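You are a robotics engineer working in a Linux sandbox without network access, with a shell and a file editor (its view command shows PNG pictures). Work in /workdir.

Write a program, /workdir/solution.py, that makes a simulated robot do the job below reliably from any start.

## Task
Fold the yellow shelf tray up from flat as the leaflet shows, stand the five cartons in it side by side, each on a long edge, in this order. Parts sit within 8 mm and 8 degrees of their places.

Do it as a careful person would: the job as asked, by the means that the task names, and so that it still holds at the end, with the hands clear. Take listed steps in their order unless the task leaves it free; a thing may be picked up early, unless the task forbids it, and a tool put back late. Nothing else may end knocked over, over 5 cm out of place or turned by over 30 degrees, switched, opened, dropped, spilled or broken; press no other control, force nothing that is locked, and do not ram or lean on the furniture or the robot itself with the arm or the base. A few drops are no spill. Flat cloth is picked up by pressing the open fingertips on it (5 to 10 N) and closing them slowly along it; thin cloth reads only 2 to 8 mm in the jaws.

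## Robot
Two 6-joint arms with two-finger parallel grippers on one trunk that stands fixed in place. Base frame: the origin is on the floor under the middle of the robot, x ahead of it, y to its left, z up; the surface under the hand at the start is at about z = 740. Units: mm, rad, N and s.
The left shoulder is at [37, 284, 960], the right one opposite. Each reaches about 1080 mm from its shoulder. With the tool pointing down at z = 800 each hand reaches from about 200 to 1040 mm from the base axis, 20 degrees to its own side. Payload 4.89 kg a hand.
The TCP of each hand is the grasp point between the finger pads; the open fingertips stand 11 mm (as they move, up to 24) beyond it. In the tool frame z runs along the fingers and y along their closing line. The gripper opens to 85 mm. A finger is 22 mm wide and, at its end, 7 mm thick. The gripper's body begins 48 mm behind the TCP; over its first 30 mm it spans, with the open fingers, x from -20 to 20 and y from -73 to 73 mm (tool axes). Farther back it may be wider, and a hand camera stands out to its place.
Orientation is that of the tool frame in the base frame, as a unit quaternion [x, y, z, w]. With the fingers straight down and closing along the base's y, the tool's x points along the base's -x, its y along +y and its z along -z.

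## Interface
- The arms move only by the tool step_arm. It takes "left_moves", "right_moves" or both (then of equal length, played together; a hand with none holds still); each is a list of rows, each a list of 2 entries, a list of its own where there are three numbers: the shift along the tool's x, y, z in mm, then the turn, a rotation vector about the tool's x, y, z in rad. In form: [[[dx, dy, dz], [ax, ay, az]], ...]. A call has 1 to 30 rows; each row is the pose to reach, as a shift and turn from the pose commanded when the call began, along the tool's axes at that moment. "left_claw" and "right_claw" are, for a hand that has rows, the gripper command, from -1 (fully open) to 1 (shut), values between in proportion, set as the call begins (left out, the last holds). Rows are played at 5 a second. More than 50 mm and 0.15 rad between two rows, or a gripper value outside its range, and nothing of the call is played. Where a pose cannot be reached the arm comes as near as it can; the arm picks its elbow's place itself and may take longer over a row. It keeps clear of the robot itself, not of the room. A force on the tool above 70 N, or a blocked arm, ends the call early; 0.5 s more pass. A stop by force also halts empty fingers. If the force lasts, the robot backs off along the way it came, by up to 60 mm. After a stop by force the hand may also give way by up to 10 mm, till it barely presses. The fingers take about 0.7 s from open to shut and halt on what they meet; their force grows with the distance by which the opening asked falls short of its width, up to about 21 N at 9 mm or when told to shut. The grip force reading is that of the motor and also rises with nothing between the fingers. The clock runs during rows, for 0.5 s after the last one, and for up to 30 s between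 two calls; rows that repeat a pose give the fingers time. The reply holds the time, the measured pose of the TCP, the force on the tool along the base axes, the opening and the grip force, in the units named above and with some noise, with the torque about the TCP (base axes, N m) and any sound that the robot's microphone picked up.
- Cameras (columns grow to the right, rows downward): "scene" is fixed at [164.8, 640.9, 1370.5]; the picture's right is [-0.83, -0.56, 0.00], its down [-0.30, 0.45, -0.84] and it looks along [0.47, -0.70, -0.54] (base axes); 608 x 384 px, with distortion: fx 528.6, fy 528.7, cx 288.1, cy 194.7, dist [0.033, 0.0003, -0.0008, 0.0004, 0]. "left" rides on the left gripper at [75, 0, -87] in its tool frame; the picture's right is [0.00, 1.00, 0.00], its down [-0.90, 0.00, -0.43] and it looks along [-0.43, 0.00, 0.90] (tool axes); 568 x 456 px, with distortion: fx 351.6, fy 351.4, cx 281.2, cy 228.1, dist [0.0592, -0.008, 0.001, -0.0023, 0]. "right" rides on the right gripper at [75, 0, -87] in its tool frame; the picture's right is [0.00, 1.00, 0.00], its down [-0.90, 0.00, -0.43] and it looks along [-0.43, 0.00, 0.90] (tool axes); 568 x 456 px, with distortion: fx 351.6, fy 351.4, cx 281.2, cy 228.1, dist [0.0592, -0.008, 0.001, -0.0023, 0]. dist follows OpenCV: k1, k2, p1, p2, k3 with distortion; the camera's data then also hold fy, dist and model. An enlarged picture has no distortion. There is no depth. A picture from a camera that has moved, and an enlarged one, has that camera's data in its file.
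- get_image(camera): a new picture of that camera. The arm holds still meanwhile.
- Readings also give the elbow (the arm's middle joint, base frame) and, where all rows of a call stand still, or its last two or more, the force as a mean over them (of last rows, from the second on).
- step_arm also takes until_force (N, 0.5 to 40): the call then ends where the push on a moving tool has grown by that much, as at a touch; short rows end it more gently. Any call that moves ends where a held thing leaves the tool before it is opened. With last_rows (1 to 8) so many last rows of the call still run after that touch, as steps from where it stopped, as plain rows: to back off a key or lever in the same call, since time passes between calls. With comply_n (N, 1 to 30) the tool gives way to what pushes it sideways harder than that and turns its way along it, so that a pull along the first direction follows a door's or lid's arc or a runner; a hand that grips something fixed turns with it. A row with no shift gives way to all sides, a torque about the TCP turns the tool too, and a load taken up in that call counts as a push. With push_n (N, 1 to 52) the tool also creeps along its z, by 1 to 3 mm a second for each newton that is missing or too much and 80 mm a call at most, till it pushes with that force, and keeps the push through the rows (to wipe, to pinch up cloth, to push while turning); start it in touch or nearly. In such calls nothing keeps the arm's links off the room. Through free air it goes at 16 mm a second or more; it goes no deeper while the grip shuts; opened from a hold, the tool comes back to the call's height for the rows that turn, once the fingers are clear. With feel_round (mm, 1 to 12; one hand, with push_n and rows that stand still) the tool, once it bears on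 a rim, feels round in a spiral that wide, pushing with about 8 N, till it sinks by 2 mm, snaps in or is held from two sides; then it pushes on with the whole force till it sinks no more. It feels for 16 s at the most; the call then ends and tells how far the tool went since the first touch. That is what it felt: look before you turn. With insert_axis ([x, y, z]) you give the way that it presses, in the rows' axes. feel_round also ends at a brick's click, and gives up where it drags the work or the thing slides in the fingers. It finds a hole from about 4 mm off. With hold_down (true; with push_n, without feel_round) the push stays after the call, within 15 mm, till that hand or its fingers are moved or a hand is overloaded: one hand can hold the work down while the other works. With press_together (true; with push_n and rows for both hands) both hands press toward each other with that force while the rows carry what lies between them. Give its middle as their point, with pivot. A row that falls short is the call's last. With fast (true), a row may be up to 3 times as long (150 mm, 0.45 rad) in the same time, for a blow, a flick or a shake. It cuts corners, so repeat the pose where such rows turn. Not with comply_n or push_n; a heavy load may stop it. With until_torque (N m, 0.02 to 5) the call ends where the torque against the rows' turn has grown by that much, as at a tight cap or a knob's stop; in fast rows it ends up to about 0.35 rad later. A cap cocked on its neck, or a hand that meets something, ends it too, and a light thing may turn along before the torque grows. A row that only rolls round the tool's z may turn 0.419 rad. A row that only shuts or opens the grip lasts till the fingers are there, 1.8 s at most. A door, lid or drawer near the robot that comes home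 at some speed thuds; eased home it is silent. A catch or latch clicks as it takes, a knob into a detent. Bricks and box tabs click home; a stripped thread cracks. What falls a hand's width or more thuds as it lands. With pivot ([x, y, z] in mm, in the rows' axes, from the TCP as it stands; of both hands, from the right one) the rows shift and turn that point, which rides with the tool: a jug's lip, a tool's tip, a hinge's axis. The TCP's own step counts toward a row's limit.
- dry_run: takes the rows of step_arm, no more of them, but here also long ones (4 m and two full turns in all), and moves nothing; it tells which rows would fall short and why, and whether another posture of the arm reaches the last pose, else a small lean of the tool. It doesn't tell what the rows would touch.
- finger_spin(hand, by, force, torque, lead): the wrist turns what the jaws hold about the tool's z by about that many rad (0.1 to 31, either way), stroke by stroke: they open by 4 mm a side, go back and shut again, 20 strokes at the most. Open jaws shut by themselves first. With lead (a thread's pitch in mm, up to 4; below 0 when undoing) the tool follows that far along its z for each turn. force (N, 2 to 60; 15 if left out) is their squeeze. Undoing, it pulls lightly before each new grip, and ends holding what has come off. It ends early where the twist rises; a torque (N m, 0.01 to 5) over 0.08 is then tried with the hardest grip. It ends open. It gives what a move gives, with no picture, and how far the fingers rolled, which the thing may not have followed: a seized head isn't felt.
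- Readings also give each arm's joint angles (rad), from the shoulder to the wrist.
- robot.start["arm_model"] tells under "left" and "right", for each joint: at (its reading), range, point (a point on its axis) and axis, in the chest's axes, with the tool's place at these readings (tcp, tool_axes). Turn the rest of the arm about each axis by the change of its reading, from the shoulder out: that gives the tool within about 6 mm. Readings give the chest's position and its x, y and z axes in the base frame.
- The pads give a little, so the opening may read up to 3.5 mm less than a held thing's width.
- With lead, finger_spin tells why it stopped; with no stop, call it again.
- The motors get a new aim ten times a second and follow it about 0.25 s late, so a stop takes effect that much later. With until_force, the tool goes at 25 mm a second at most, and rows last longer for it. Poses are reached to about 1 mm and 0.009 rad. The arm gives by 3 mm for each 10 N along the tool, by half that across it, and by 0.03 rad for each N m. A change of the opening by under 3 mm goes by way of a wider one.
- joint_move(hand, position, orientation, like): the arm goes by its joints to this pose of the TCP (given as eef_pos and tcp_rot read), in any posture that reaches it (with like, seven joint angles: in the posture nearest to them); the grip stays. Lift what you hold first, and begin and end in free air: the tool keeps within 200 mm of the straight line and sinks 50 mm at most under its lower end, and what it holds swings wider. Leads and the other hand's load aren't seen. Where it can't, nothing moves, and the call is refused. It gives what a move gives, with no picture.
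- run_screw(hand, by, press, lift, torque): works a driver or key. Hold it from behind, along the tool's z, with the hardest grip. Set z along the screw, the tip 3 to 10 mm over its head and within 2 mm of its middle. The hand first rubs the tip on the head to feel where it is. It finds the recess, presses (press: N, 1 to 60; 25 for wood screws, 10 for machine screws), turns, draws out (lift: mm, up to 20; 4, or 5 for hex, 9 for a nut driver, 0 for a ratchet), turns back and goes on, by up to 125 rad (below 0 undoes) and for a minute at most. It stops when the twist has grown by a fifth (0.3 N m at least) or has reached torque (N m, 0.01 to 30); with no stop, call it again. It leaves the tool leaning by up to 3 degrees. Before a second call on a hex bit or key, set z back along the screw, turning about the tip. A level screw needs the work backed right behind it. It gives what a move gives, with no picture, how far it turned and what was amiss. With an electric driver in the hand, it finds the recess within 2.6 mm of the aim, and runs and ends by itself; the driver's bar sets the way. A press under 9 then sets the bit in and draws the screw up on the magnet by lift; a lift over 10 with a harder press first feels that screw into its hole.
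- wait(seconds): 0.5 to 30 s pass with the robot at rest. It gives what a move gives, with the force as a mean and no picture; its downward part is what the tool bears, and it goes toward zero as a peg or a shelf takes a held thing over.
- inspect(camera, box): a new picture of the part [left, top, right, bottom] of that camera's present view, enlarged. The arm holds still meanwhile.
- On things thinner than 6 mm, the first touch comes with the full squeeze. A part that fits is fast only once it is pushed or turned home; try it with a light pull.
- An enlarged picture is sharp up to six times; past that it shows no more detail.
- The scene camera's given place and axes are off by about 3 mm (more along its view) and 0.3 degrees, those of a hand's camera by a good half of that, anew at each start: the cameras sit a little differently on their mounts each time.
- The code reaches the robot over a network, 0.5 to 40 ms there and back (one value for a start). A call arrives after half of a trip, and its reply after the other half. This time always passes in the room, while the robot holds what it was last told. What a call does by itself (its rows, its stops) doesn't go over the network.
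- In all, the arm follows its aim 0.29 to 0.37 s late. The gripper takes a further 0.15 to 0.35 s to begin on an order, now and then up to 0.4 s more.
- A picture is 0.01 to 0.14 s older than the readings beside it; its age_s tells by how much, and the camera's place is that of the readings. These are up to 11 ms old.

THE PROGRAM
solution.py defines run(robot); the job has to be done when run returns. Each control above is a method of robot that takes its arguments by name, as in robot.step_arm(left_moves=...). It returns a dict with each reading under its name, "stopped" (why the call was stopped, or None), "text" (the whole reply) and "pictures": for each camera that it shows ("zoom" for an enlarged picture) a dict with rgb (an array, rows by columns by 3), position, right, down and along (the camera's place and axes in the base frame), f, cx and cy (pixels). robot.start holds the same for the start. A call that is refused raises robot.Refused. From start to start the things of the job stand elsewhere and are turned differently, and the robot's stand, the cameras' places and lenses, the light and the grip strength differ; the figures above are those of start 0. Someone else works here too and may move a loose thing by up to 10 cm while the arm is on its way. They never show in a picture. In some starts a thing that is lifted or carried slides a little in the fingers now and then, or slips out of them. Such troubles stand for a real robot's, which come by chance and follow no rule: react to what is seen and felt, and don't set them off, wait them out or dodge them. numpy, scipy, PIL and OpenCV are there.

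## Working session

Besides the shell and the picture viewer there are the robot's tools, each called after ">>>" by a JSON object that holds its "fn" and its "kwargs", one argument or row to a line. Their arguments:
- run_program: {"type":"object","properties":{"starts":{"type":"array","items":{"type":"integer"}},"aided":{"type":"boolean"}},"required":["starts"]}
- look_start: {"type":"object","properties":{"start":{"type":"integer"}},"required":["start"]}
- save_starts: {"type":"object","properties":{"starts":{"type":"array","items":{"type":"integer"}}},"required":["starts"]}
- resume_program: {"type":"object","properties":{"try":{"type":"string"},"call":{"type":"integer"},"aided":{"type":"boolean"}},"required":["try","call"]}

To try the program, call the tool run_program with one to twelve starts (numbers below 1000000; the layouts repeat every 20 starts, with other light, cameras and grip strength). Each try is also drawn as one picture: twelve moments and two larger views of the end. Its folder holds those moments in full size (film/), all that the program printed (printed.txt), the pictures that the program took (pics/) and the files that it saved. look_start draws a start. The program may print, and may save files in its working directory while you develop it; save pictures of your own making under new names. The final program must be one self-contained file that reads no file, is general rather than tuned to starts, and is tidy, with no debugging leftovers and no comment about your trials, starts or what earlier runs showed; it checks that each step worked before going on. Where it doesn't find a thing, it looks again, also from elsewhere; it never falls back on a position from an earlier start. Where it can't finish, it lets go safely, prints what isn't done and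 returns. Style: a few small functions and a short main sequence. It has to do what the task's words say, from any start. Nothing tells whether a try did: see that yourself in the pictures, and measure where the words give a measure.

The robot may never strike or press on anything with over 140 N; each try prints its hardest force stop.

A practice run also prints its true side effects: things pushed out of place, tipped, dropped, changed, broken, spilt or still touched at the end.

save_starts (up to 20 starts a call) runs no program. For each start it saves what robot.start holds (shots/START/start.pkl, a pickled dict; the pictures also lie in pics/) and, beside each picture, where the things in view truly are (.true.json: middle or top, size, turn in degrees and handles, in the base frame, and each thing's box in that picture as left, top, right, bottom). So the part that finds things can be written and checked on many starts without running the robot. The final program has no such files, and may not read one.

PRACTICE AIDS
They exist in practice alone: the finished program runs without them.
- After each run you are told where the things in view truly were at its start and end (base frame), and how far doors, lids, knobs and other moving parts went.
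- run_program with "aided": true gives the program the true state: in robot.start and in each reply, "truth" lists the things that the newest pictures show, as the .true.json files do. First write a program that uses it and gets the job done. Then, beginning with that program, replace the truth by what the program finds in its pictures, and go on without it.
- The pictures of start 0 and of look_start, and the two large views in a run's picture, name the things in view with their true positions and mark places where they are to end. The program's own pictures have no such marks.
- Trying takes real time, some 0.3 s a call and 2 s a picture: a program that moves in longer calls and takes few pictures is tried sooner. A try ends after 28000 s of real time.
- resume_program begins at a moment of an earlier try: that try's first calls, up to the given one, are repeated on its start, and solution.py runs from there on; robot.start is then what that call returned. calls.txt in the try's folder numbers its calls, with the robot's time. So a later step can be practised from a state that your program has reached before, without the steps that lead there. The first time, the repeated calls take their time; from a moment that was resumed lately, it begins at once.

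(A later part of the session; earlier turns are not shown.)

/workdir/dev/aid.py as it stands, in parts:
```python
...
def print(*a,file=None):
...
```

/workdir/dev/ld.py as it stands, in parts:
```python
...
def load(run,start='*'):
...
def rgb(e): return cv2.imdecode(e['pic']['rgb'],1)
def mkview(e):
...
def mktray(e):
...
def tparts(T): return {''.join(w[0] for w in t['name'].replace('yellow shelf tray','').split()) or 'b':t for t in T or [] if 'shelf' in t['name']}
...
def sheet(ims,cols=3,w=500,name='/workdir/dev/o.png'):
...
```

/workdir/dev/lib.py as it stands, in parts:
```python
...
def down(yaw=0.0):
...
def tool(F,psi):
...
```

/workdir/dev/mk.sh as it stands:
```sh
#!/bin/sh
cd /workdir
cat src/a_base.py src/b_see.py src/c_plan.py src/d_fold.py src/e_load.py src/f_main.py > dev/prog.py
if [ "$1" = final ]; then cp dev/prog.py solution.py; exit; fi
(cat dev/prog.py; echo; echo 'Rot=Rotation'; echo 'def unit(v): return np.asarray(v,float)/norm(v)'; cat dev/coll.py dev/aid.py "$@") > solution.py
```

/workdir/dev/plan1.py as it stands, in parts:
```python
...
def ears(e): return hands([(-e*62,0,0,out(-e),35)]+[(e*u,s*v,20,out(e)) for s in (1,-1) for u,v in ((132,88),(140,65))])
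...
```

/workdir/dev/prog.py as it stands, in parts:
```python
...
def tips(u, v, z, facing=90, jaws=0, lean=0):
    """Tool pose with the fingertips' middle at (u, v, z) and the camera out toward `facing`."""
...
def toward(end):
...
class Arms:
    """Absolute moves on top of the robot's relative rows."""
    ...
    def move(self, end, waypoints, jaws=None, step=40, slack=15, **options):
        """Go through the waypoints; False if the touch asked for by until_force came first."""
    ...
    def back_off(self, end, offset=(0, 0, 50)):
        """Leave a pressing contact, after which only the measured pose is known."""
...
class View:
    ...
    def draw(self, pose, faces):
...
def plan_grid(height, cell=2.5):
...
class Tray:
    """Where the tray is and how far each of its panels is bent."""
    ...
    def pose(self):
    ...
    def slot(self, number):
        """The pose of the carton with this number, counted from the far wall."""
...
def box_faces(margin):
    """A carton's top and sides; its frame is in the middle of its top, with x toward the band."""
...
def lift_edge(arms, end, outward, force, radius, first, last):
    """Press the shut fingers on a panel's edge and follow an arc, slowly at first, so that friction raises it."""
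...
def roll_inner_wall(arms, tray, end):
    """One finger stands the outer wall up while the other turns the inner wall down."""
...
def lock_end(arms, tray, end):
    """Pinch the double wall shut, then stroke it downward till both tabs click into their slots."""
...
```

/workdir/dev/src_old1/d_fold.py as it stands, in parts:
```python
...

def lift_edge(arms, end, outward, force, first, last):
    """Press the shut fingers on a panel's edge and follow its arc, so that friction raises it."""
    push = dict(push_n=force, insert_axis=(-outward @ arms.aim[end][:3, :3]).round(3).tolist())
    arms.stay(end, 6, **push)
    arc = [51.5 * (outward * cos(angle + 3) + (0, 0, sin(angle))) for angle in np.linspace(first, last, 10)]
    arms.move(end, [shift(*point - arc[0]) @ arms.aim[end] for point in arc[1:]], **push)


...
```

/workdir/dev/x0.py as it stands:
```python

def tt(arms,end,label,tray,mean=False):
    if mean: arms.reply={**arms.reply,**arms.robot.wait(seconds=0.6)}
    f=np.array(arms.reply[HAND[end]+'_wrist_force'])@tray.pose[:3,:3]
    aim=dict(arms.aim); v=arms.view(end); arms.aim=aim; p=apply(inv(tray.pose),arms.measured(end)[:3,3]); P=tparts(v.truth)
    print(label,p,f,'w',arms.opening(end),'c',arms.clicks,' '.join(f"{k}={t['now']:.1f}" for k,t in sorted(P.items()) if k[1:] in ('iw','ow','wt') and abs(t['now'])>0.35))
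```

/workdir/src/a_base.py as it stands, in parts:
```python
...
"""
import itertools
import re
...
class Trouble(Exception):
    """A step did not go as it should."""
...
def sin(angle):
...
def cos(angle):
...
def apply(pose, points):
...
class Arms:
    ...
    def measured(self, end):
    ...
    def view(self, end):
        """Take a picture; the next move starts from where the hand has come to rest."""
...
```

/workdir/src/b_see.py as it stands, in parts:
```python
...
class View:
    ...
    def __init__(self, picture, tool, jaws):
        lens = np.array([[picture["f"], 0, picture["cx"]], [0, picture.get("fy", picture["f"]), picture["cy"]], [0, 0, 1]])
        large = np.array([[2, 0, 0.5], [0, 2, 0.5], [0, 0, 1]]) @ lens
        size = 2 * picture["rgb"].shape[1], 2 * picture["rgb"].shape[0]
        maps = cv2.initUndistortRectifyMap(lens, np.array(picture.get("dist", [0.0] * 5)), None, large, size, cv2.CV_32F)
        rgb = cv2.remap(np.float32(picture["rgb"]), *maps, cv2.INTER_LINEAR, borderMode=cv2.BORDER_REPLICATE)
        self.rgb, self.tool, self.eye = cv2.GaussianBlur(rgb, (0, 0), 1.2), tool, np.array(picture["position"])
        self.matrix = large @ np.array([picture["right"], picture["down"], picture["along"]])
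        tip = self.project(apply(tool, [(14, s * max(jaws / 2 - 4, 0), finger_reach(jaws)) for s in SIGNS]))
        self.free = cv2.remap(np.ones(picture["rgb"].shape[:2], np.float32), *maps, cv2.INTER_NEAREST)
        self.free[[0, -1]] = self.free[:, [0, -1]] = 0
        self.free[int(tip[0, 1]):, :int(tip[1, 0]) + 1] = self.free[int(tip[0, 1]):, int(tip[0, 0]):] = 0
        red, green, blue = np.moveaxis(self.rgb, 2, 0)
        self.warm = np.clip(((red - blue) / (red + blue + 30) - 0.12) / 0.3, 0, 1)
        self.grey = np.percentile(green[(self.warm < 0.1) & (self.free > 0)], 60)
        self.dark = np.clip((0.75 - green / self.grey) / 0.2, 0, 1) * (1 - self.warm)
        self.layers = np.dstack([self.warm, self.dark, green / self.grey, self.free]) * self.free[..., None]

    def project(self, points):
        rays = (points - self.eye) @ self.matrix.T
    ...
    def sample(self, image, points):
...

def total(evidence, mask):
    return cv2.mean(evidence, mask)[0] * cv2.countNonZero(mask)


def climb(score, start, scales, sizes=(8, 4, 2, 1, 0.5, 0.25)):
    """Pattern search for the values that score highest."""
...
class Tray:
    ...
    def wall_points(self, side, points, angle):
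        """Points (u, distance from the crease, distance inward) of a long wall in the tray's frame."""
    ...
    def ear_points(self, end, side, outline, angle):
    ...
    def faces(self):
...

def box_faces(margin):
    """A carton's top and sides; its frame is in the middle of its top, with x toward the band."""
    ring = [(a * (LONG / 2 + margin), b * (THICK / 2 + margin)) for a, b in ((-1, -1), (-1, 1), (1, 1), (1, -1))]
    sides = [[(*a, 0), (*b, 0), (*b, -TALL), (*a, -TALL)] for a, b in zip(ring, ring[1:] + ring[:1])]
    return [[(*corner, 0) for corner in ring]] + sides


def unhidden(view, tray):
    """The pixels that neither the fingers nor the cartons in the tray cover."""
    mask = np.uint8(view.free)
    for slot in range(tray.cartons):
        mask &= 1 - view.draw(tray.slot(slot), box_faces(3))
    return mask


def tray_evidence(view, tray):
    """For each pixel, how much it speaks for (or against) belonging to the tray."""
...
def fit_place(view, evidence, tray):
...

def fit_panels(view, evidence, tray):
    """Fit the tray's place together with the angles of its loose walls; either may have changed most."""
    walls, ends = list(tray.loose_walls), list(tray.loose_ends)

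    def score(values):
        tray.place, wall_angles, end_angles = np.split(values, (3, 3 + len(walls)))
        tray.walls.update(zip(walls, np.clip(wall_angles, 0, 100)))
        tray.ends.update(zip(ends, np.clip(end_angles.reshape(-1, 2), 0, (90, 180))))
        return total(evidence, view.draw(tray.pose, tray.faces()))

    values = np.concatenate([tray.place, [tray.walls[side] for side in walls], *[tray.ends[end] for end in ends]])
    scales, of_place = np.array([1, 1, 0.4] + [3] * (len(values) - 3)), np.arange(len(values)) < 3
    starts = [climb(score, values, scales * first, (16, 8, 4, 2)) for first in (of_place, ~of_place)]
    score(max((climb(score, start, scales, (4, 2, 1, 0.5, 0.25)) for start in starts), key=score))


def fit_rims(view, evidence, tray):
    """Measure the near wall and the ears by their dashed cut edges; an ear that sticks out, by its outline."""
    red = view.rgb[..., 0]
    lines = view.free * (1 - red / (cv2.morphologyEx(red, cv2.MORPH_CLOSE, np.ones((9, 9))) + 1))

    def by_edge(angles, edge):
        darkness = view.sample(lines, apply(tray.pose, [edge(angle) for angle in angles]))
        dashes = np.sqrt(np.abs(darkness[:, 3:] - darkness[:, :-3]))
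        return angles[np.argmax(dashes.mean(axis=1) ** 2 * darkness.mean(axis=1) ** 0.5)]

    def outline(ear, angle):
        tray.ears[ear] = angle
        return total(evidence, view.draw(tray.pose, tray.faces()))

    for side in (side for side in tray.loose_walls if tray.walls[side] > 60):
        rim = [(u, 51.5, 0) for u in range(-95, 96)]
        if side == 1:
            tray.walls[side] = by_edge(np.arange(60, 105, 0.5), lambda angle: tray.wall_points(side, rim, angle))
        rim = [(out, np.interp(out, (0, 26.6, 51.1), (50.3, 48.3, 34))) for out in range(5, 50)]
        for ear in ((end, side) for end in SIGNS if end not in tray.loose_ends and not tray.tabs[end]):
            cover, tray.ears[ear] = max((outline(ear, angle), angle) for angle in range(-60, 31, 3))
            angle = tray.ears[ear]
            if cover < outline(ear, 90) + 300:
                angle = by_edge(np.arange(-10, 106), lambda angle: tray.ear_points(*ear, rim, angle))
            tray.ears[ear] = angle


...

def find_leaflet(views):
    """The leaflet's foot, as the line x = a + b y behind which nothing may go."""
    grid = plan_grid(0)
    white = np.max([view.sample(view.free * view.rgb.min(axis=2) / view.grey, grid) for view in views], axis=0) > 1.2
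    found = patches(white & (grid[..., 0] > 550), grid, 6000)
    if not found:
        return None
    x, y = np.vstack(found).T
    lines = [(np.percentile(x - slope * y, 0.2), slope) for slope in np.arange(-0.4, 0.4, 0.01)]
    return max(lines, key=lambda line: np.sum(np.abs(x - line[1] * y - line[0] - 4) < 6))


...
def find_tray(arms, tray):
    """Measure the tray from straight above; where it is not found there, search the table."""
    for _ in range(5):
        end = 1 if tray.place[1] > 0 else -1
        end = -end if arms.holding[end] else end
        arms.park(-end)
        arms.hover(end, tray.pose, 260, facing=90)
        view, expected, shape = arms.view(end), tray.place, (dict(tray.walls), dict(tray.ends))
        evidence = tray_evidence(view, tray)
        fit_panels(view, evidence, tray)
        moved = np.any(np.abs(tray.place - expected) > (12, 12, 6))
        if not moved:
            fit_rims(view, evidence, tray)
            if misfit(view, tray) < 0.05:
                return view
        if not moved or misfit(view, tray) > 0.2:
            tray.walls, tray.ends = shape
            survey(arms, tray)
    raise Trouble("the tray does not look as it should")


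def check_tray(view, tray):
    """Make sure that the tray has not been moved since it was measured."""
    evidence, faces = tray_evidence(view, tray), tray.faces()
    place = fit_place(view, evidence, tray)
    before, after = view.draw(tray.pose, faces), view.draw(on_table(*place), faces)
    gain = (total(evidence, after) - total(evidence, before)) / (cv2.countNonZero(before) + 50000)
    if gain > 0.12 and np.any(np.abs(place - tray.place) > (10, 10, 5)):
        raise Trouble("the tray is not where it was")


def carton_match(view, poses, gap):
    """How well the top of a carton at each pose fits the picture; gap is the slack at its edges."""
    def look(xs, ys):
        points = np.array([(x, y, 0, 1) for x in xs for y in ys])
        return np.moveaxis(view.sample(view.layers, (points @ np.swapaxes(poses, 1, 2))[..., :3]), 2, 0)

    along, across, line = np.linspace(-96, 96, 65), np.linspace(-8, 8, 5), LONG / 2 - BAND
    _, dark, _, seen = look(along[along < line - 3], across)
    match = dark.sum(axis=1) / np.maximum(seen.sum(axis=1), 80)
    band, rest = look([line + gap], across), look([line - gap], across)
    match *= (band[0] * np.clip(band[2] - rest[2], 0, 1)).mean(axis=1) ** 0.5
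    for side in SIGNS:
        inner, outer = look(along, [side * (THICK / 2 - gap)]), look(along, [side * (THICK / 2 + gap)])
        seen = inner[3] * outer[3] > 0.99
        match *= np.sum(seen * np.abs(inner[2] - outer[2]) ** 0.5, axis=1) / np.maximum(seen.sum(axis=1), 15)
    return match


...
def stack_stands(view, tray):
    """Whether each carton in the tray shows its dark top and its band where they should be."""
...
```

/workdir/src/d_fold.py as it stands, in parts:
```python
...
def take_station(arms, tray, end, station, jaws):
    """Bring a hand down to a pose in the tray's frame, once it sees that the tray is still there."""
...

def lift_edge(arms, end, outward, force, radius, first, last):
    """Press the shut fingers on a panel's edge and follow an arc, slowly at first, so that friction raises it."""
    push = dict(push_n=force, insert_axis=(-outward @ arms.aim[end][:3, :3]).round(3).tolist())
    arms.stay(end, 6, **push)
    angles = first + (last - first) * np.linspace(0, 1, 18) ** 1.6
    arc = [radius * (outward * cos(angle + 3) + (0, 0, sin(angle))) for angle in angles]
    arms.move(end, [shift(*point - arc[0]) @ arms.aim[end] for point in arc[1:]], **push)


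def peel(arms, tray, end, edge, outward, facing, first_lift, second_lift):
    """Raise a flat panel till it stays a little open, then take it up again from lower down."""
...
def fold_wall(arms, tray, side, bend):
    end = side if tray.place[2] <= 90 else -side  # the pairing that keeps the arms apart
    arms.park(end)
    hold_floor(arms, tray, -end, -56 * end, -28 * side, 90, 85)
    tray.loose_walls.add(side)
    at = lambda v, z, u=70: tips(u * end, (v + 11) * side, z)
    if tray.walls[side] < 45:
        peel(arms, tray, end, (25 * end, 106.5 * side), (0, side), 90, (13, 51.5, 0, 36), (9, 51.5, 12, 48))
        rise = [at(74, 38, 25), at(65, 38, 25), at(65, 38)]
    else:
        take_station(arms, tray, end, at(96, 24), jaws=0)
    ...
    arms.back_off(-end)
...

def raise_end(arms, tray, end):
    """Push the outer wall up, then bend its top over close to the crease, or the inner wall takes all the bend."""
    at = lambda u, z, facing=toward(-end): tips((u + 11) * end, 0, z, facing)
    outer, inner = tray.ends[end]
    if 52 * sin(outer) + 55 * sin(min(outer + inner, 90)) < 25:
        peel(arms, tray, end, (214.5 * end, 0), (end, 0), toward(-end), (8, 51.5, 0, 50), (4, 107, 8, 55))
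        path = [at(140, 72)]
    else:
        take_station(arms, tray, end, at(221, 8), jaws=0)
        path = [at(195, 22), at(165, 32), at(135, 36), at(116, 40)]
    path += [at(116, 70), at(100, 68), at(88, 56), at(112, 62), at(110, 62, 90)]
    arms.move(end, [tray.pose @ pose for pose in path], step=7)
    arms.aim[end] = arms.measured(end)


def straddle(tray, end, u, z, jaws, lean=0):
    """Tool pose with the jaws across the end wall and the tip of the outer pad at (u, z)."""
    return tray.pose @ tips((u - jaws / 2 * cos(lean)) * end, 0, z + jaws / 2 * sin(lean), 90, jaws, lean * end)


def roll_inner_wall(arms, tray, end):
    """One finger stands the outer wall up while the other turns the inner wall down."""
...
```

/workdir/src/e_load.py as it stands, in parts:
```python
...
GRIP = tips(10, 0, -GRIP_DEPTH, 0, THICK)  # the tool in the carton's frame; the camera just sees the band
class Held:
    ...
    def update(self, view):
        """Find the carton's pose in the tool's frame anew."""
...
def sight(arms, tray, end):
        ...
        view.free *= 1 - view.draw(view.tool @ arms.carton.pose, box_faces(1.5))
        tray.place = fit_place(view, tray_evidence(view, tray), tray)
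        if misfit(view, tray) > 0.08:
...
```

>>> {"fn": "resume_program", "kwargs": {
  "try": "034_start41",
  "call": 181,
  "aided": true
}}

```text
start 41: the program ran to its end; ended at 452 s after 51 calls; force stops 0; side effects: st tray is still touched; st tray left inner is still touched; picture: runs/036_start41/film.png
truly, at the start (base frame, mm): yellow shelf tray middle [479.0, -46.0, 741.0], turned -85.0 degrees; sealed battery carton middle [538.0, 449.0, 800.0], turned 24.0 degrees; sealed battery carton middle [561.0, 398.0, 800.0], turned 24.0 degrees; sealed battery carton middle [584.0, 346.0, 800.0], turned 24.0 degrees; sealed battery carton middle [603.0, -286.0, 800.0], turned 20.0 degrees; sealed battery carton middle [622.0, -339.0, 800.0], turned 20.0 degrees; carton comb middle [612.0, -313.0, 755.0], turned -70.0 degrees; yellow shelf tray right back ear middle [571.0, -167.0, 741.0], turned to 0.0 degrees (shut 90.0, open 0.0); yellow shelf tray right inner wall middle [497.0, -235.0, 741.0], turned to -0.0 degrees (shut 90.0, open 0.0); yellow shelf tray right wall top middle [495.0, -207.0, 741.0], turned to -0.0 degrees (shut 90.0, open 0.0); yellow shelf tray right outer wall middle [492.0, -179.0, 741.0], turned to 0.0 degrees (shut 90.0, open 0.0); yellow shelf tray left back ear middle [546.0, 91.0, 741.0], turned to 0.0 degrees (shut 90.0, open 0.0); yellow shelf tray back wall middle [560.0, -38.0, 741.0], turned to -0.0 degrees (shut 90.0, open 0.0); leaflet middle [791.0, 63.0, 873.0], turned -86.0 degrees; yellow shelf tray left inner wall middle [461.0, 144.0, 741.0], turned to -0.0 degrees (shut 90.0, open 0.0); yellow shelf tray right front ear middle [413.0, -182.0, 741.0], turned to 0.0 degrees (shut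 90.0, open 0.0)
truly, at the end (base frame, mm): yellow shelf tray middle [485.0, -46.0, 741.0], turned -84.0 degrees; sealed battery carton middle [538.0, 449.0, 800.0], turned 24.0 degrees; sealed battery carton middle [561.0, 398.0, 800.0], turned 24.0 degrees; sealed battery carton middle [584.0, 346.0, 800.0], turned 24.0 degrees; sealed battery carton middle [603.0, -286.0, 800.0], turned 20.0 degrees; yellow shelf tray left inner wall middle [470.0, 88.0, 760.0], turned to 16.4 degrees (shut 90.0, open 0.0); yellow shelf tray left front ear middle [442.0, 55.0, 766.0], turned to 91.7 degrees (shut 90.0, open 0.0); yellow shelf tray left back ear middle [505.0, 62.0, 766.0], turned to 91.8 degrees (shut 90.0, open 0.0); yellow shelf tray right front ear middle [466.0, -153.0, 766.0], turned to 93.4 degrees (shut 90.0, open 0.0); yellow shelf tray right back ear middle [529.0, -148.0, 766.0], turned to 86.5 degrees (shut 90.0, open 0.0); yellow shelf tray left outer wall middle [470.0, 87.0, 742.0], turned to 2.0 degrees (shut 90.0, open 0.0); yellow shelf tray left wall top middle [468.0, 111.0, 745.0], turned to 129.1 degrees (shut 90.0, open 0.0); yellow shelf tray right outer wall middle [501.0, -179.0, 741.0], turned to 0.0 degrees (shut 90.0, open 0.0); yellow shelf tray back wall middle [540.0, -40.0, 767.0], turned to 89.5 degrees (shut 90.0, open 0.0); yellow shelf tray front wall middle [430.0, -52.0, 767.0], turned to 88.6 degrees (shut 90.0, open 0.0); yellow shelf tray right inner wall middle [507.0, -235.0, 741.0], turned to -0.0 degrees (shut 90.0, open 0.0)
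truly, parts that move: yellow shelf tray right back ear turns from 90 (shut) to 0 (open) degrees: 0 at the start, -50.7 to 146.9 on the way, 86.5 at the end; yellow shelf tray right inner wall turns from 90 (shut) to 0 (open) degrees: -0 at the start, -0 to -0 on the way, -0 at the end; yellow shelf tray right wall top turns from 90 (shut) to 0 (open) degrees: -0 at the start, -0 to -0 on the way, -0 at the end; yellow shelf tray right outer wall turns from 90 (shut) to 0 (open) degrees: 0 at the start, 0 to 0.1 on the way, 0 at the end; yellow shelf tray left back ear turns from 90 (shut) to 0 (open) degrees: 0 at the start, -50.7 to 154.3 on the way, 91.8 at the end; yellow shelf tray back wall turns from 90 (shut) to 0 (open) degrees: -0 at the start, -0 to 155.1 on the way, 89.5 at the end; yellow shelf tray left inner wall turns from 90 (shut) to 0 (open) degrees: -0 at the start, -0 to 23.6 on the way, 16.4 at the end; yellow shelf tray right front ear turns from 90 (shut) to 0 (open) degrees: 0 at the start, -45.3 to 156.6 on the way, 93.4 at the end
lifted [211.8  -3.   62.6] [ 1.2 -0.8  0.1] w 0.0 c 0 liw=17.2 low=1.7 lwt=25.9
let go [240.7  -2.5  53.8] [0.  0.4 0.1] w 0.0 c 0 liw=5.1 lwt=10.1
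lift2 [218.7  -1.6  40.1] [0.8 0.  0. ] w 0.0 c 0 liw=12.3 low=0.7 lwt=19.9
in2 [216.8  -2.2  40. ] [ 3.1 -0.2  2.7] w 0.0 c 0 liw=14.4 lwt=21.7
in2 [215.7  -1.9  39.7] [ 3.4 -0.3  1.5] w 0.0 c 0 liw=15.4 lwt=23.2
in2 [213.9  -1.3  40.2] [ 2.7 -0.2  0.8] w 0.0 c 0 liw=16.4 lwt=25.2
in2 [211.   -1.3  39.8] [2.1 0.9 1.9] w 0.0 c 0 liw=18.2 lwt=28.2
192 [202.9   0.3  39.6] [0.8 0.4 0.2] w 0.0 c 0 liw=20.6 low=0.8 lwt=36.3
184 [194.2   1.3  39.9] [-0.3  0.   1.3] w 0.0 c 0 liw=21.2 low=3.5 lwt=43.0
176 [187.1   0.2  40.7] [ 0.6 -0.4 -0.2] w 0.0 c 0 liw=21.2 low=1.5 lwt=53.2
168 [178.7   0.5  40.6] [ 1.6 -2.5  4.1] w 0.0 c 0 liw=23.6 lwt=61.9
160 [171.1   0.4  39.9] [ 2.  -0.2  0.7] w 0.0 c 0 liw=19.0 lwt=81.9
150 [160.5   1.2  43.1] [1.7 0.  0.6] w 0.0 c 0 liw=17.8 low=3.7 lwt=112.4
140 [149.9   0.2  46.7] [0.5 0.  0.8] w 0.0 c 0 liw=17.1 low=2.2 lwt=122.7
128 [138.5  -0.   51.9] [0.1 0.2 0.7] w 0.0 c 0 liw=17.0 low=1.9 lwt=126.9
116 [126.2   1.7  57.2] [0.5 0.3 0.7] w 0.0 c 0 liw=16.7 low=2.5 lwt=129.6
110 [120.9   0.7  58.2] [ 0.6 -0.8  0.9] w 0.0 c 0 liw=16.4 low=2.0 lwt=129.1
```

```bash
cd /workdir; cat > dev/x3.py <<'E'
def _run(robot):
    arms,tray=Arms(robot),Tray(); tray.place=np.array([483.6,-46.8,96.1]); tray.walls={1:90,-1:90}; tray.ears={k:90 for k in tray.ears}
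    end=1; outward=tray.pose[:3,0]*end
    at = lambda u, z, facing=toward(-end): tray.pose@tips((u + 11) * end, 0, z, facing)
    arms.back_off(end, 30 * outward - (0, 0, 8)); tt(arms,end,'let go',tray)
    arms.move(end,[at(222,2),at(215,2)],step=15)
    lift_edge(arms,end,outward,6,51.5,12,34); tt(arms,end,'lift2',tray,1)
    for u,z in ((196,20),(187,32),(176,44),(163,54),(150,62),(136,68),(122,70),(112,70),(100,68),(88,56),(112,62)):
        arms.move(end,[at(u,z)],step=4); tt(arms,end,(u,z),tray)
    arms.move(end,[at(110,62,90)],step=7); tt(arms,end,'spun',tray)
    roll_inner_wall(arms,tray,end); tt(arms,end,'rolled',tray)
    lock_end(arms,tray,end); tt(arms,end,'locked',tray)
E
dev/mk.sh dev/x0.py dev/x3.py
```

```text
(no output)
```

>>> {"fn": "resume_program", "kwargs": {
  "try": "034_start41",
  "call": 181,
  "aided": true
}}

```text
start 41: the program ran to its end; ended at 465 s after 45 calls; force stops 0; side effects: st tray is still touched; picture: runs/037_start41/film.png
truly, at the start (base frame, mm): yellow shelf tray middle [479.0, -46.0, 741.0], turned -85.0 degrees; sealed battery carton middle [538.0, 449.0, 800.0], turned 24.0 degrees; sealed battery carton middle [561.0, 398.0, 800.0], turned 24.0 degrees; sealed battery carton middle [584.0, 346.0, 800.0], turned 24.0 degrees; sealed battery carton middle [603.0, -286.0, 800.0], turned 20.0 degrees; sealed battery carton middle [622.0, -339.0, 800.0], turned 20.0 degrees; carton comb middle [612.0, -313.0, 755.0], turned -70.0 degrees; yellow shelf tray right back ear middle [571.0, -167.0, 741.0], turned to 0.0 degrees (shut 90.0, open 0.0); yellow shelf tray right inner wall middle [497.0, -235.0, 741.0], turned to -0.0 degrees (shut 90.0, open 0.0); yellow shelf tray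 right wall top middle [495.0, -207.0, 741.0], turned to -0.0 degrees (shut 90.0, open 0.0); yellow shelf tray right outer wall middle [492.0, -179.0, 741.0], turned to 0.0 degrees (shut 90.0, open 0.0); yellow shelf tray left back ear middle [546.0, 91.0, 741.0], turned to 0.0 degrees (shut 90.0, open 0.0); yellow shelf tray back wall middle [560.0, -38.0, 741.0], turned to -0.0 degrees (shut 90.0, open 0.0); leaflet middle [791.0, 63.0, 873.0], turned -86.0 degrees; yellow shelf tray left inner wall middle [461.0, 144.0, 741.0], turned to -0.0 degrees (shut 90.0, open 0.0); yellow shelf tray right front ear middle [413.0, -182.0, 741.0], turned to 0.0 degrees (shut 90.0, open 0.0)
truly, at the end (base frame, mm): yellow shelf tray middle [486.0, -46.0, 741.0], turned -84.0 degrees; sealed battery carton middle [538.0, 449.0, 800.0], turned 24.0 degrees; sealed battery carton middle [561.0, 398.0, 800.0], turned 24.0 degrees; sealed battery carton middle [584.0, 346.0, 800.0], turned 24.0 degrees; sealed battery carton middle [603.0, -286.0, 800.0], turned 20.0 degrees; yellow shelf tray left wall top middle [474.0, 59.0, 793.0], turned to 88.4 degrees (shut 90.0, open 0.0); yellow shelf tray right back ear middle [529.0, -148.0, 766.0], turned to 86.5 degrees (shut 90.0, open 0.0); yellow shelf tray right front ear middle [466.0, -153.0, 766.0], turned to 93.3 degrees (shut 90.0, open 0.0); yellow shelf tray left inner wall middle [474.0, 57.0, 768.0], turned to 92.1 degrees (shut 90.0, open 0.0); yellow shelf tray left outer wall middle [473.0, 62.0, 767.0], turned to 89.5 degrees (shut 90.0, open 0.0); yellow shelf tray left front ear middle [442.0, 56.0, 766.0], turned to 89.5 degrees (shut 90.0, open 0.0); yellow shelf tray right outer wall middle [501.0, -179.0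, 741.0], turned to 0.0 degrees (shut 90.0, open 0.0); yellow shelf tray back wall middle [541.0, -39.0, 767.0], turned to 89.0 degrees (shut 90.0, open 0.0); yellow shelf tray front wall middle [430.0, -52.0, 767.0], turned to 88.3 degrees (shut 90.0, open 0.0); yellow shelf tray right inner wall middle [507.0, -235.0, 741.0], turned to -0.0 degrees (shut 90.0, open 0.0); leaflet middle [791.0, 63.0, 873.0], turned -86.0 degrees
truly, parts that move: yellow shelf tray right back ear turns from 90 (shut) to 0 (open) degrees: 0 at the start, 0 to 86.6 on the way, 86.5 at the end; yellow shelf tray right inner wall turns from 90 (shut) to 0 (open) degrees: -0 at the start, -0 to -0 on the way, -0 at the end; yellow shelf tray right wall top turns from 90 (shut) to 0 (open) degrees: -0 at the start, -0 to -0 on the way, -0 at the end; yellow shelf tray right outer wall turns from 90 (shut) to 0 (open) degrees: 0 at the start, 0 to 0 on the way, 0 at the end; yellow shelf tray left back ear turns from 90 (shut) to 0 (open) degrees: 0 at the start, 0 to 91.8 on the way, 89.5 at the end; yellow shelf tray back wall turns from 90 (shut) to 0 (open) degrees: -0 at the start, -0 to 89.5 on the way, 89 at the end; yellow shelf tray left inner wall turns from 90 (shut) to 0 (open) degrees: -0 at the start, -0 to 106.3 on the way, 92.1 at the end; yellow shelf tray right front ear turns from 90 (shut) to 0 (open) degrees: 0 at the start, 0 to 93.4 on the way, 93.3 at the end
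let go [240.1  -2.6  53.2] [ 0.1  0.3 -0.1] w 0.0 c 0 liw=5.0 lwt=9.9
lift2 [216.6  -0.9  43.4] [2.  1.2 1.2] w 0.0 c 0 liw=14.5 lwt=22.4
(196, 20) [206.9  -0.5  44.5] [2.8 0.  0.3] w 0.0 c 0 liw=19.7 lwt=32.7
(187, 32) [197.6  -0.6  54.8] [1.3 0.3 1. ] w 0.0 c 0 liw=20.1 low=5.9 lwt=37.9
(176, 44) [187.5  -0.6  68.5] [1.1 0.1 0.7] w 0.0 c 0 liw=18.8 low=16.1 lwt=38.4
(163, 54) [173.9  -0.5  78.2] [ 0.6 -0.7 -0.1] w 0.0 c 0 liw=18.8 low=24.1 lwt=42.2
(150, 62) [161.4  -0.2  86. ] [ 1.6  0.1 -0.7] w 0.0 c 0 liw=18.2 low=33.7 lwt=44.5
(136, 68) [146.1   0.7  91.8] [ 1.4 -0.3  0.6] w 0.0 c 0 liw=17.7 low=46.0 lwt=48.2
(122, 70) [133.4  -0.5  94.5] [0.9 1.3 1.5] w 0.0 c 0 liw=17.4 low=56.6 lwt=49.8
(112, 70) [122.4   1.   94.1] [1.1 0.1 1. ] w 0.0 c 0 liw=17.2 low=64.6 lwt=53.8
(100, 68) [110.6  -0.4  92.8] [0.5 1.3 0.8] w 0.0 c 0 liw=16.5 low=74.6 lwt=55.2
(88, 56) [98.9  0.3 79.6] [-0.2 -1.4  1.7] w 0.0 c 0 liw=17.0 low=81.4 lwt=79.6
(112, 62) [121.9   0.   85.7] [0.9 0.1 1.8] w 0.0 c 0 liw=15.0 low=59.7 lwt=75.8
spun [119.9  -0.1  86.2] [-0.2 -0.3  0.7] w 0.0 c 0 liw=13.1 low=59.4 lwt=71.5
rolled [89.6  0.5 47.5] [0.1 0.1 1.6] w 40.1 c 0 liw=23.7 low=90.5 lwt=103.7
locked [104.5   0.4  94.7] [ 0.3  0.2 -0.3] w 22.0 c 2 liw=92.1 low=89.5 lwt=88.4
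```

```bash
cd /workdir; cat > dev/t1.py <<'E'
from ld import *
ims=[]
for s in (40,41):
    L=load(34,s); E=[e for e in L if e['label']=='find_tray' and e['tray']['cartons'] in (2,4,5)]
    seen=set()
    for e in E:
        n=e['tray']['cartons']
        if n in seen: continue
        seen.add(n); v=mkview(e); t=mktray(e)
        im=v.rgb.copy()
        for k in range(n):
            c,_=cv2.findContours(v.draw(t.slot(k),box_faces(0)[:1]),0,1); cv2.drawContours(im,c,-1,(255,0,255),1)
        ims.append(im)
sheet(ims,3,520)
E
cd dev; python t1.py
```

```text
(no output)
```

View /workdir/dev/o.png

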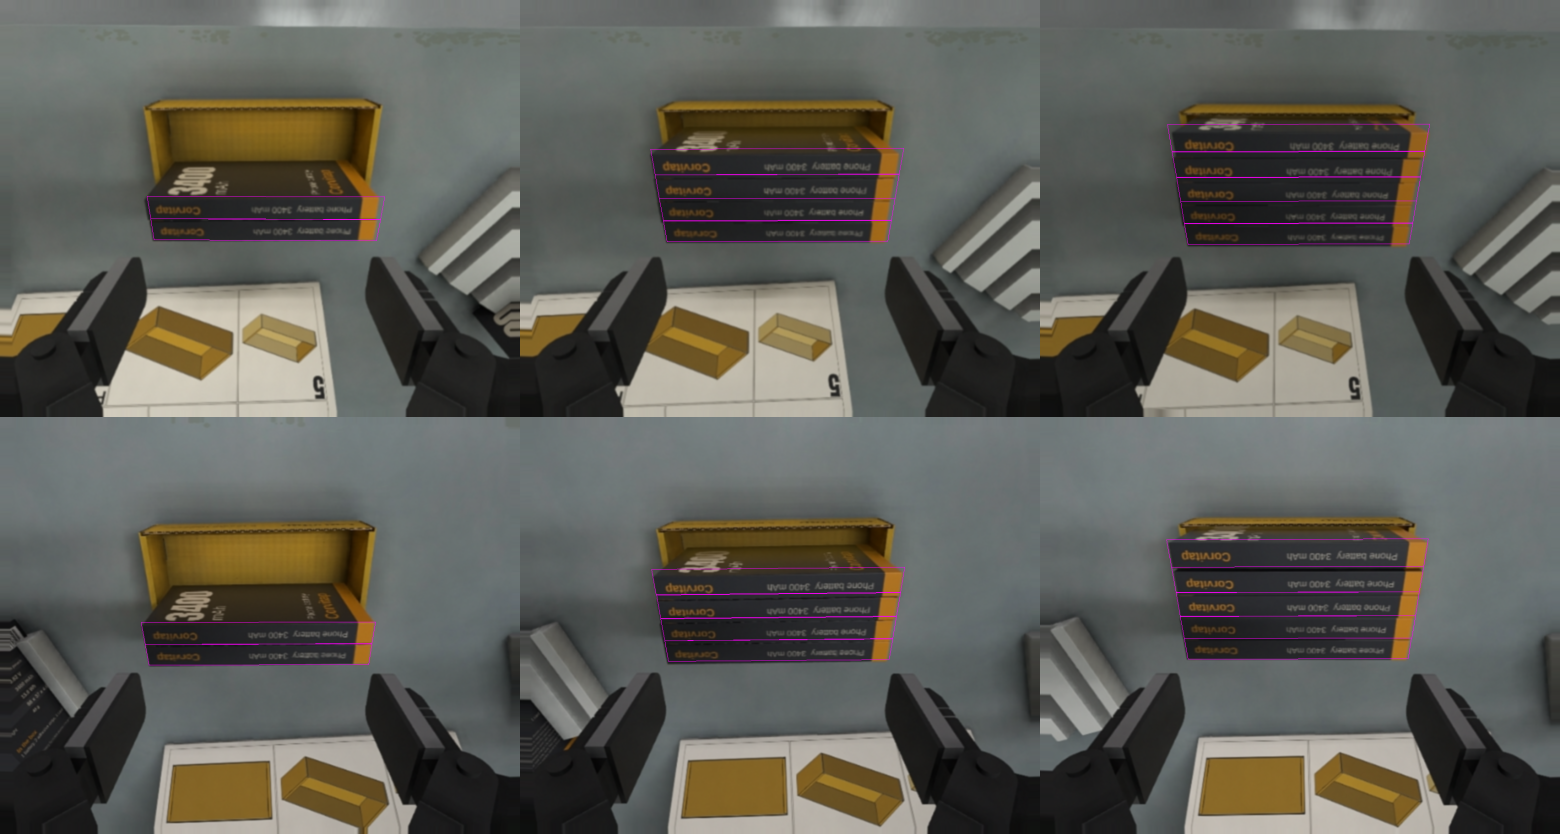

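```bash
cd /workdir; python - <<'E'
import re
p='src/b_see.py'; s=open(p).read()
s=s.replace('''        self.layers = np.dstack([self.warm, self.dark, green / self.grey, self.free]) * self.free[..., None]
''','''        self.layers = np.dstack([self.warm, self.dark, green / self.grey, self.free]) * self.free[..., None]
        self.for_tray, self.for_carton = 2 * self.warm + 0.7 * self.dark - 1, 2 * (self.warm + self.dark) - 1
''')
s=s.replace('''def total(evidence, mask):
    return cv2.mean(evidence, mask)[0] * cv2.countNonZero(mask)


''','')
old=s[s.index('def unhidden'):s.index('def fit_panels')]
new='''def silhouettes(view, tray):
    """The pixels that the tray and the cartons in it should cover."""
    stack = view.draw(np.eye(4), [apply(tray.slot(number), face) for number in range(tray.cartons) for face in BOX])
    return view.draw(tray.pose, tray.faces()) & ~stack & view.free, stack & view.free


def cover(view, tray):
    """How well the tray, as it is thought to be, explains the picture."""
    return sum(cv2.mean(evidence, mask)[0] * cv2.countNonZero(mask)
               for evidence, mask in zip((view.for_tray, view.for_carton), silhouettes(view, tray)))


def misfit(view, tray):
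    """The share of the tray's expected picture in which the table shows instead."""
    mask = cv2.erode(np.bitwise_or(*silhouettes(view, tray)), np.ones((7, 7)))
    table = cv2.morphologyEx(1 - view.warm - view.dark, cv2.MORPH_OPEN, np.ones((9, 9)))
    return cv2.mean(table, mask)[0] if cv2.countNonZero(mask) > 5000 else 1.0


'''
s=s.replace(old,new)
old=s[s.index('def fit_panels'):s.index('def find_leaflet')]
new='''def fit_tray(view, tray, walls=(), ends=()):
    """Fit the tray's place together with the angles of these walls; either may have changed most."""
    def score(values):
        tray.place, wall_angles, end_angles = np.split(values, (3, 3 + len(walls)))
        tray.walls.update(zip(walls, np.clip(wall_angles, 0, 100)))
        tray.ends.update(zip(ends, np.clip(end_angles.reshape(-1, 2), 0, (90, 180))))
        return cover(view, tray)

    values = np.concatenate([tray.place, [tray.walls[side] for side in walls], *[tray.ends[end] for end in ends]])
    scales, of_place = np.array([1, 1, 0.4] + [3] * (len(values) - 3)), np.arange(len(values)) < 3
    starts = [climb(score, values, scales * first, (16, 8, 4, 2)) for first in (of_place, ~of_place) if first.any()]
    score(max((climb(score, start, scales, (4, 2, 1, 0.5, 0.25)) for start in starts), key=score))


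def fit_rims(view, tray):
    """Measure the near wall and the ears by their dashed cut edges; an ear that sticks out, by its outline."""
    red = view.rgb[..., 0]
    lines = view.free * (1 - red / (cv2.morphologyEx(red, cv2.MORPH_CLOSE, np.ones((9, 9))) + 1))

    def by_edge(angles, edge):
        darkness = view.sample(lines, apply(tray.pose, [edge(angle) for angle in angles]))
        dashes = np.sqrt(np.abs(darkness[:, 3:] - darkness[:, :-3]))
        return angles[np.argmax(dashes.mean(axis=1) ** 2 * darkness.mean(axis=1) ** 0.5)]

    def outline(ear, angle):
        tray.ears[ear] = angle
        return cover(view, tray)

    for side in (side for side in tray.loose_walls if tray.walls[side] > 60):
        rim = [(u, 51.5, 0) for u in range(-95, 96)]
        if side == 1:
            tray.walls[side] = by_edge(np.arange(60, 105, 0.5), lambda angle: tray.wall_points(side, rim, angle))
        rim = [(out, np.interp(out, (0, 26.6, 51.1), (50.3, 48.3, 34))) for out in range(5, 50)]
        for ear in ((end, side) for end in SIGNS if end not in tray.loose_ends and not tray.tabs[end]):
            best, angle = max((outline(ear, angle), angle) for angle in range(-60, 31, 3))
            if best < outline(ear, 90) + 300:
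                angle = by_edge(np.arange(-10, 106), lambda angle: tray.ear_points(*ear, rim, angle))
            tray.ears[ear] = angle


'''
s=s.replace(old,new)
s=s.replace('''        evidence = tray_evidence(view, tray)
        fit_panels(view, evidence, tray)
''','''        fit_tray(view, tray, tray.loose_walls, tray.loose_ends)
''').replace('fit_rims(view, evidence, tray)','fit_rims(view, tray)')
old=s[s.index('def check_tray'):s.index('def carton_match')]
new='''def check_tray(view, tray):
    """Make sure that the tray has not been moved since it was measured."""
    seen = copy.copy(tray)
    fit_tray(view, seen)
    gain = (cover(view, seen) - cover(view, tray)) / (cv2.countNonZero(silhouettes(view, tray)[0]) + 50000)
    if gain > 0.12 and np.any(np.abs(seen.place - tray.place) > (10, 10, 5)):
        raise Trouble("the tray is not where it was")


'''
s=s.replace(old,new)
old=s[s.index('def box_faces'):s.index('def silhouettes')]
s=s.replace('for face in BOX])','for face in box_faces()])').replace('def box_faces(margin):','def box_faces(margin=0):')
s=s.replace('self.free = cv2.remap(np.ones(picture["rgb"].shape[:2], np.float32)','self.free = cv2.remap(np.ones(picture["rgb"].shape[:2], np.uint8)')
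open(p,'w').write(s)
p='src/a_base.py'; s=open(p).read(); s=s.replace('import itertools','import copy\nimport itertools'); open(p,'w').write(s)
p='src/e_load.py'; s=open(p).read()
s=s.replace("tray.place = fit_place(view, tray_evidence(view, tray), tray)","fit_tray(view, tray)"); open(p,'w').write(s)

p='src/d_fold.py'; s=open(p).read()
s=s.replace('def lift_edge(arms, end, outward, force, radius, first, last):','def lift_edge(arms, end, outward, force, first, last):').replace('arc = [radius * (outward','arc = [51.5 * (outward')
s=s.replace('(13, 51.5, 0, 36), (9, 51.5, 12, 48)','(13, 0, 36), (9, 12, 48)')
old=s[s.index('def raise_end'):s.index('def straddle')]
new='''def raise_end(arms, tray, end):
    """Swing the whole flap up round its first crease, then bend its top over.

    The finger has to rise with the flap: friction on a level push holds the outer wall down."""
    at = lambda u, z, facing=toward(-end): tips((u + 11) * end, 0, z, facing)
    outer, inner = tray.ends[end]
    out, up = (52 * part(outer) + 55 * part(outer + inner) for part in (cos, sin))
    if out > 80 and up < 25:
        peel(arms, tray, end, (214.5 * end, 0), (end, 0), toward(-end), (8, 0, 52), (6, 12, 34))
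        radius, start, below = 97, 26, 22
    else:
        take_station(arms, tray, end, at(221, 4), jaws=0)
        overhangs = outer + inner < 90
        radius, start, below = (np.hypot(out, up) - 6, np.degrees(np.arctan2(up, out)), 22) if overhangs else (52, outer, 12)
    path = [at(107.7 + radius * cos(a), max(radius * sin(a) - below, 3)) for a in np.linspace(start, 82, 8)]
    path += [at(115, 73), at(104, 72), at(88, 56), at(112, 62), at(110, 62, 90)]
    arms.move(end, [tray.pose @ pose for pose in path], step=6)
    arms.aim[end] = arms.measured(end)


'''
s=s.replace(old,new); open(p,'w').write(s)
E
dev/mk.sh; cat > dev/t1.py <<'E'
from ld import *
def tplace(T):
    P=tparts(T)
    if 'b' not in P: return np.full(3,np.nan)
    b=P['b']; return np.array([*b['centre'][:2],b['yaw']%180])
rng=np.random.default_rng(0)
for s in (40,41):
    L=load(34,s); seen=set()
    for e in L:
        if e['label'] not in('find_tray','sight') or not e['tray'] or not all(e['tray']['tabs'].values()): continue
        key=e['label'],e['tray']['cartons']
        if key in seen: continue
        seen.add(key); v=mkview(e); t=mktray(e); p0=t.place.copy()
        if e['label']=='sight': v.free*=1-v.draw(v.tool@inv(GRIP),box_faces(2.5))
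        t0=time.time(); fit_tray(v,t); dt=time.time()-t0; p=t.place.copy(); m=misfit(v,t)
        ok=[]
        for k in range(4):
            a=rng.uniform(0,360); t.place=p+[90*cos(a),90*sin(a),rng.uniform(-15,15)]; m0=misfit(v,t); fit_tray(v,t); ok.append((round(m0,2),bool(np.abs(t.place-p).max()<3)))
        print(s,key,'err',p-tplace(e['truth']),'mis %.3f'%m,'%.1fs'%dt,ok,stack_stands(v,mktray(e)))
E
cd dev; python t1.py
```

```text
40 ('sight', 0) err [-1.1  0.1 -0. ] mis 0.000 0.6s [(0.07, True), (0.58, True), (0.13, True), (0.11, True)] True
40 ('find_tray', 1) err [-0.6 -0.9  1. ] mis 0.033 0.6s [(0.72, True), (0.51, True), (0.5, True), (0.49, True)] True
40 ('sight', 1) err [-2.1  0.6  0.4] mis 0.019 0.7s [(0.16, True), (0.36, True), (0.25, True), (0.09, True)] True
40 ('find_tray', 2) err [-1.1 -1.9 -0.3] mis 0.031 0.5s [(0.68, True), (0.5, True), (0.59, True), (0.58, True)] True
40 ('sight', 2) err [-2.6  0.3 -0.8] mis 0.040 0.8s [(0.35, True), (0.25, True), (0.36, True), (0.17, True)] True
40 ('find_tray', 3) err [-0.4 -1.9  0.1] mis 0.028 0.5s [(0.72, True), (0.71, True), (0.68, True), (0.46, True)] True
40 ('sight', 3) err [-3.4  0.6  0.3] mis 0.042 0.5s [(0.34, True), (0.11, True), (0.19, True), (0.38, True)] True
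40 ('find_tray', 4) err [-0.6 -1.9  0.2] mis 0.029 0.5s [(0.74, True), (0.39, True), (0.72, True), (0.5, True)] True
40 ('sight', 4) err [-3.6  0.6  0. ] mis 0.061 0.5s [(0.35, True), (0.35, False), (0.39, False), (0.2, True)] True
40 ('find_tray', 5) err [-0.1 -2.4  0.2] mis 0.031 0.5s [(0.72, True), (0.75, True), (0.72, True), (0.49, True)] True
41 ('sight', 0) err [ 1.4 -0.6  0.2] mis 0.000 0.6s [(0.01, True), (0.42, True), (0.48, True), (0.16, True)] True
41 ('find_tray', 1) err [-2.1 -0.1 -0.6] mis 0.024 0.5s [(0.51, True), (0.53, True), (0.54, True), (0.55, True)] True
41 ('sight', 1) err [-0.6 -0.6 -0.2] mis 0.056 0.4s [(0.42, True), (0.2, True), (0.24, True), (0.05, True)] True
41 ('find_tray', 2) err [-1.1 -1.1 -0. ] mis 0.021 0.4s [(0.45, True), (0.7, True), (0.51, True), (0.66, True)] True
41 ('sight', 2) err [-0.4 -0.8  0.1] mis 0.087 0.4s [(0.05, True), (0.05, True), (0.26, True), (0.23, True)] True
41 ('find_tray', 3) err [-0.4 -0.3 -0.4] mis 0.020 0.5s [(0.62, True), (0.52, True), (0.44, True), (0.49, True)] True
41 ('sight', 3) err [-1.9  1.2 -0.3] mis 0.173 0.6s [(0.49, True), (0.2, True), (0.29, True), (0.46, False)] True
41 ('find_tray', 4) err [-0.6 -0.3  0.1] mis 0.022 0.7s [(0.39, True), (0.51, True), (0.75, True), (0.45, True)] True
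41 ('sight', 4) err [-2.1  0.4  0. ] mis 0.243 0.7s [(0.45, True), (0.47, True), (0.45, True), (0.44, True)] True
41 ('find_tray', 5) err [-0.6  0.2  0. ] mis 0.027 0.7s [(0.53, True), (0.49, True), (0.51, True), (0.48, True)] True
```

```bash
cd /workdir/dev; cat > t2.py <<'E'
from ld import *
ims=[]
for s in (40,41):
    e=[e for e in load(34,s) if e['label']=='sight'][-1]; v=mkview(e); t=mktray(e)
    v.free*=1-v.draw(v.tool@inv(GRIP),box_faces(2.5)); fit_tray(v,t); im=v.rgb.copy()
    for m,c in zip(silhouettes(v,t),((0,255,0),(255,0,255))): cv2.drawContours(im,cv2.findContours(m,1,1)[0],-1,c,1)
    ims+=[im,np.dstack([v.warm,v.dark,0*v.dark])*255]
sheet(ims,2,640)
E
python t2.py
```

```text
(no output)
```

View /workdir/dev/o.png

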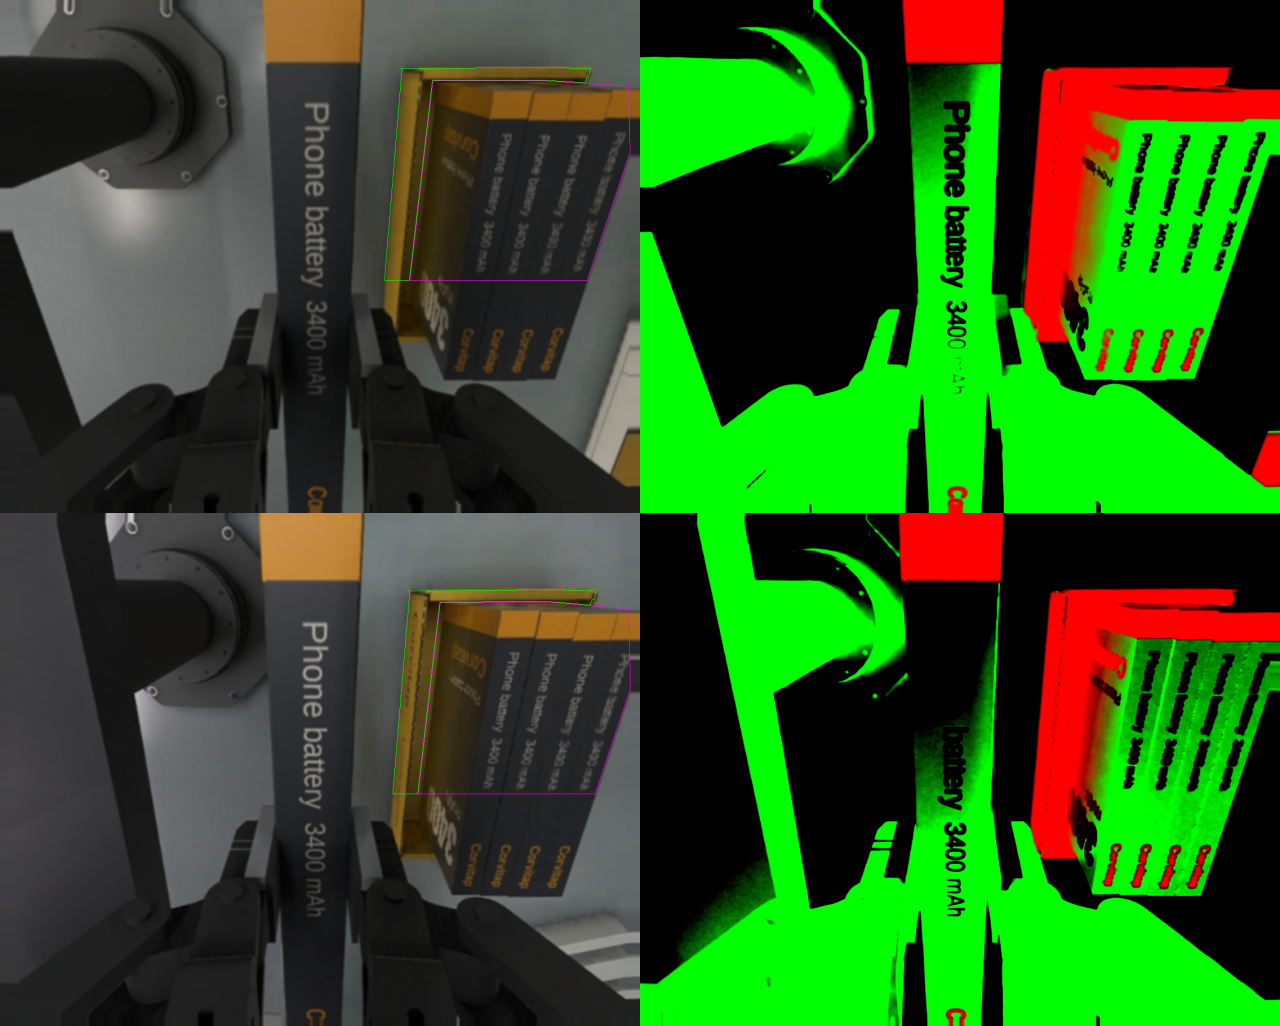

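```bash
cd /workdir/dev; cat > t2.py <<'E'
from ld import *
import collections
for r,s in ((34,40),(34,41),(28,20)):
    D=collections.defaultdict(list)
    for e in load(r,s)[:95]:
        v=mkview(e); g=plan_grid(0,10); g=g[(g[...,0]>380)&(g[...,0]<800)][None]
        L=v.sample(v.layers,g)[0]; ok=(L[:,3]>.99)&(L[:,0]<.1)
        D[e['end'],e['label']].append((v.grey,np.percentile(L[ok,2],60)*v.grey if ok.any() else 0))
    for k in sorted(D): a=np.array(D[k]); print(s,k,len(a),'now %d..%d'%(a[:,0].min(),a[:,0].max()),'table %d..%d'%(a[:,1].min(),a[:,1].max()))
E
python t2.py
```

```text
40 (-1, 'find_cartons') 12 now 96..113 table 96..113
40 (-1, 'find_tray') 18 now 97..122 table 91..118
40 (-1, 'pick_carton') 4 now 96..104 table 94..103
40 (-1, 'sight') 2 now 77..85 table 52..64
40 (-1, 'stand_carton') 4 now 67..91 table 55..85
40 (-1, 'survey') 5 now 113..120 table 107..114
40 (-1, 'take_station') 9 now 87..112 table 90..110
40 (1, 'find_cartons') 12 now 96..109 table 95..108
40 (1, 'pick_carton') 6 now 77..100 table 67..98
40 (1, 'sight') 3 now 79..85 table 53..72
40 (1, 'stand_carton') 6 now 73..85 table 68..80
40 (1, 'survey') 6 now 96..113 table 95..112
40 (1, 'take_station') 8 now 76..96 table 74..100
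41 (-1, 'find_cartons') 17 now 96..111 table 93..109
41 (-1, 'find_tray') 15 now 109..131 table 98..121
41 (-1, 'pick_carton') 4 now 92..101 table 91..99
41 (-1, 'sight') 2 now 63..63 table 73..98
41 (-1, 'stand_carton') 4 now 89..108 table 36..44
41 (-1, 'survey') 2 now 116..117 table 105..106
41 (-1, 'take_station') 9 now 94..122 table 75..116
41 (1, 'find_cartons') 17 now 104..129 table 98..125
41 (1, 'pick_carton') 6 now 89..123 table 77..123
41 (1, 'sight') 3 now 70..78 table 94..119
41 (1, 'stand_carton') 6 now 98..112 table 31..90
41 (1, 'survey') 2 now 121..122 table 114..115
41 (1, 'take_station') 8 now 99..118 table 82..119
20 (-1, 'find_cartons') 17 now 95..120 table 96..121
20 (-1, 'find_tray') 20 now 113..134 table 108..128
20 (-1, 'survey') 1 now 123..123 table 112..112
20 (-1, 'take_station') 22 now 91..127 table 91..126
20 (1, 'find_cartons') 17 now 116..139 table 115..138
20 (1, 'survey') 1 now 139..139 table 137..137
20 (1, 'take_station') 17 now 104..131 table 101..131
```

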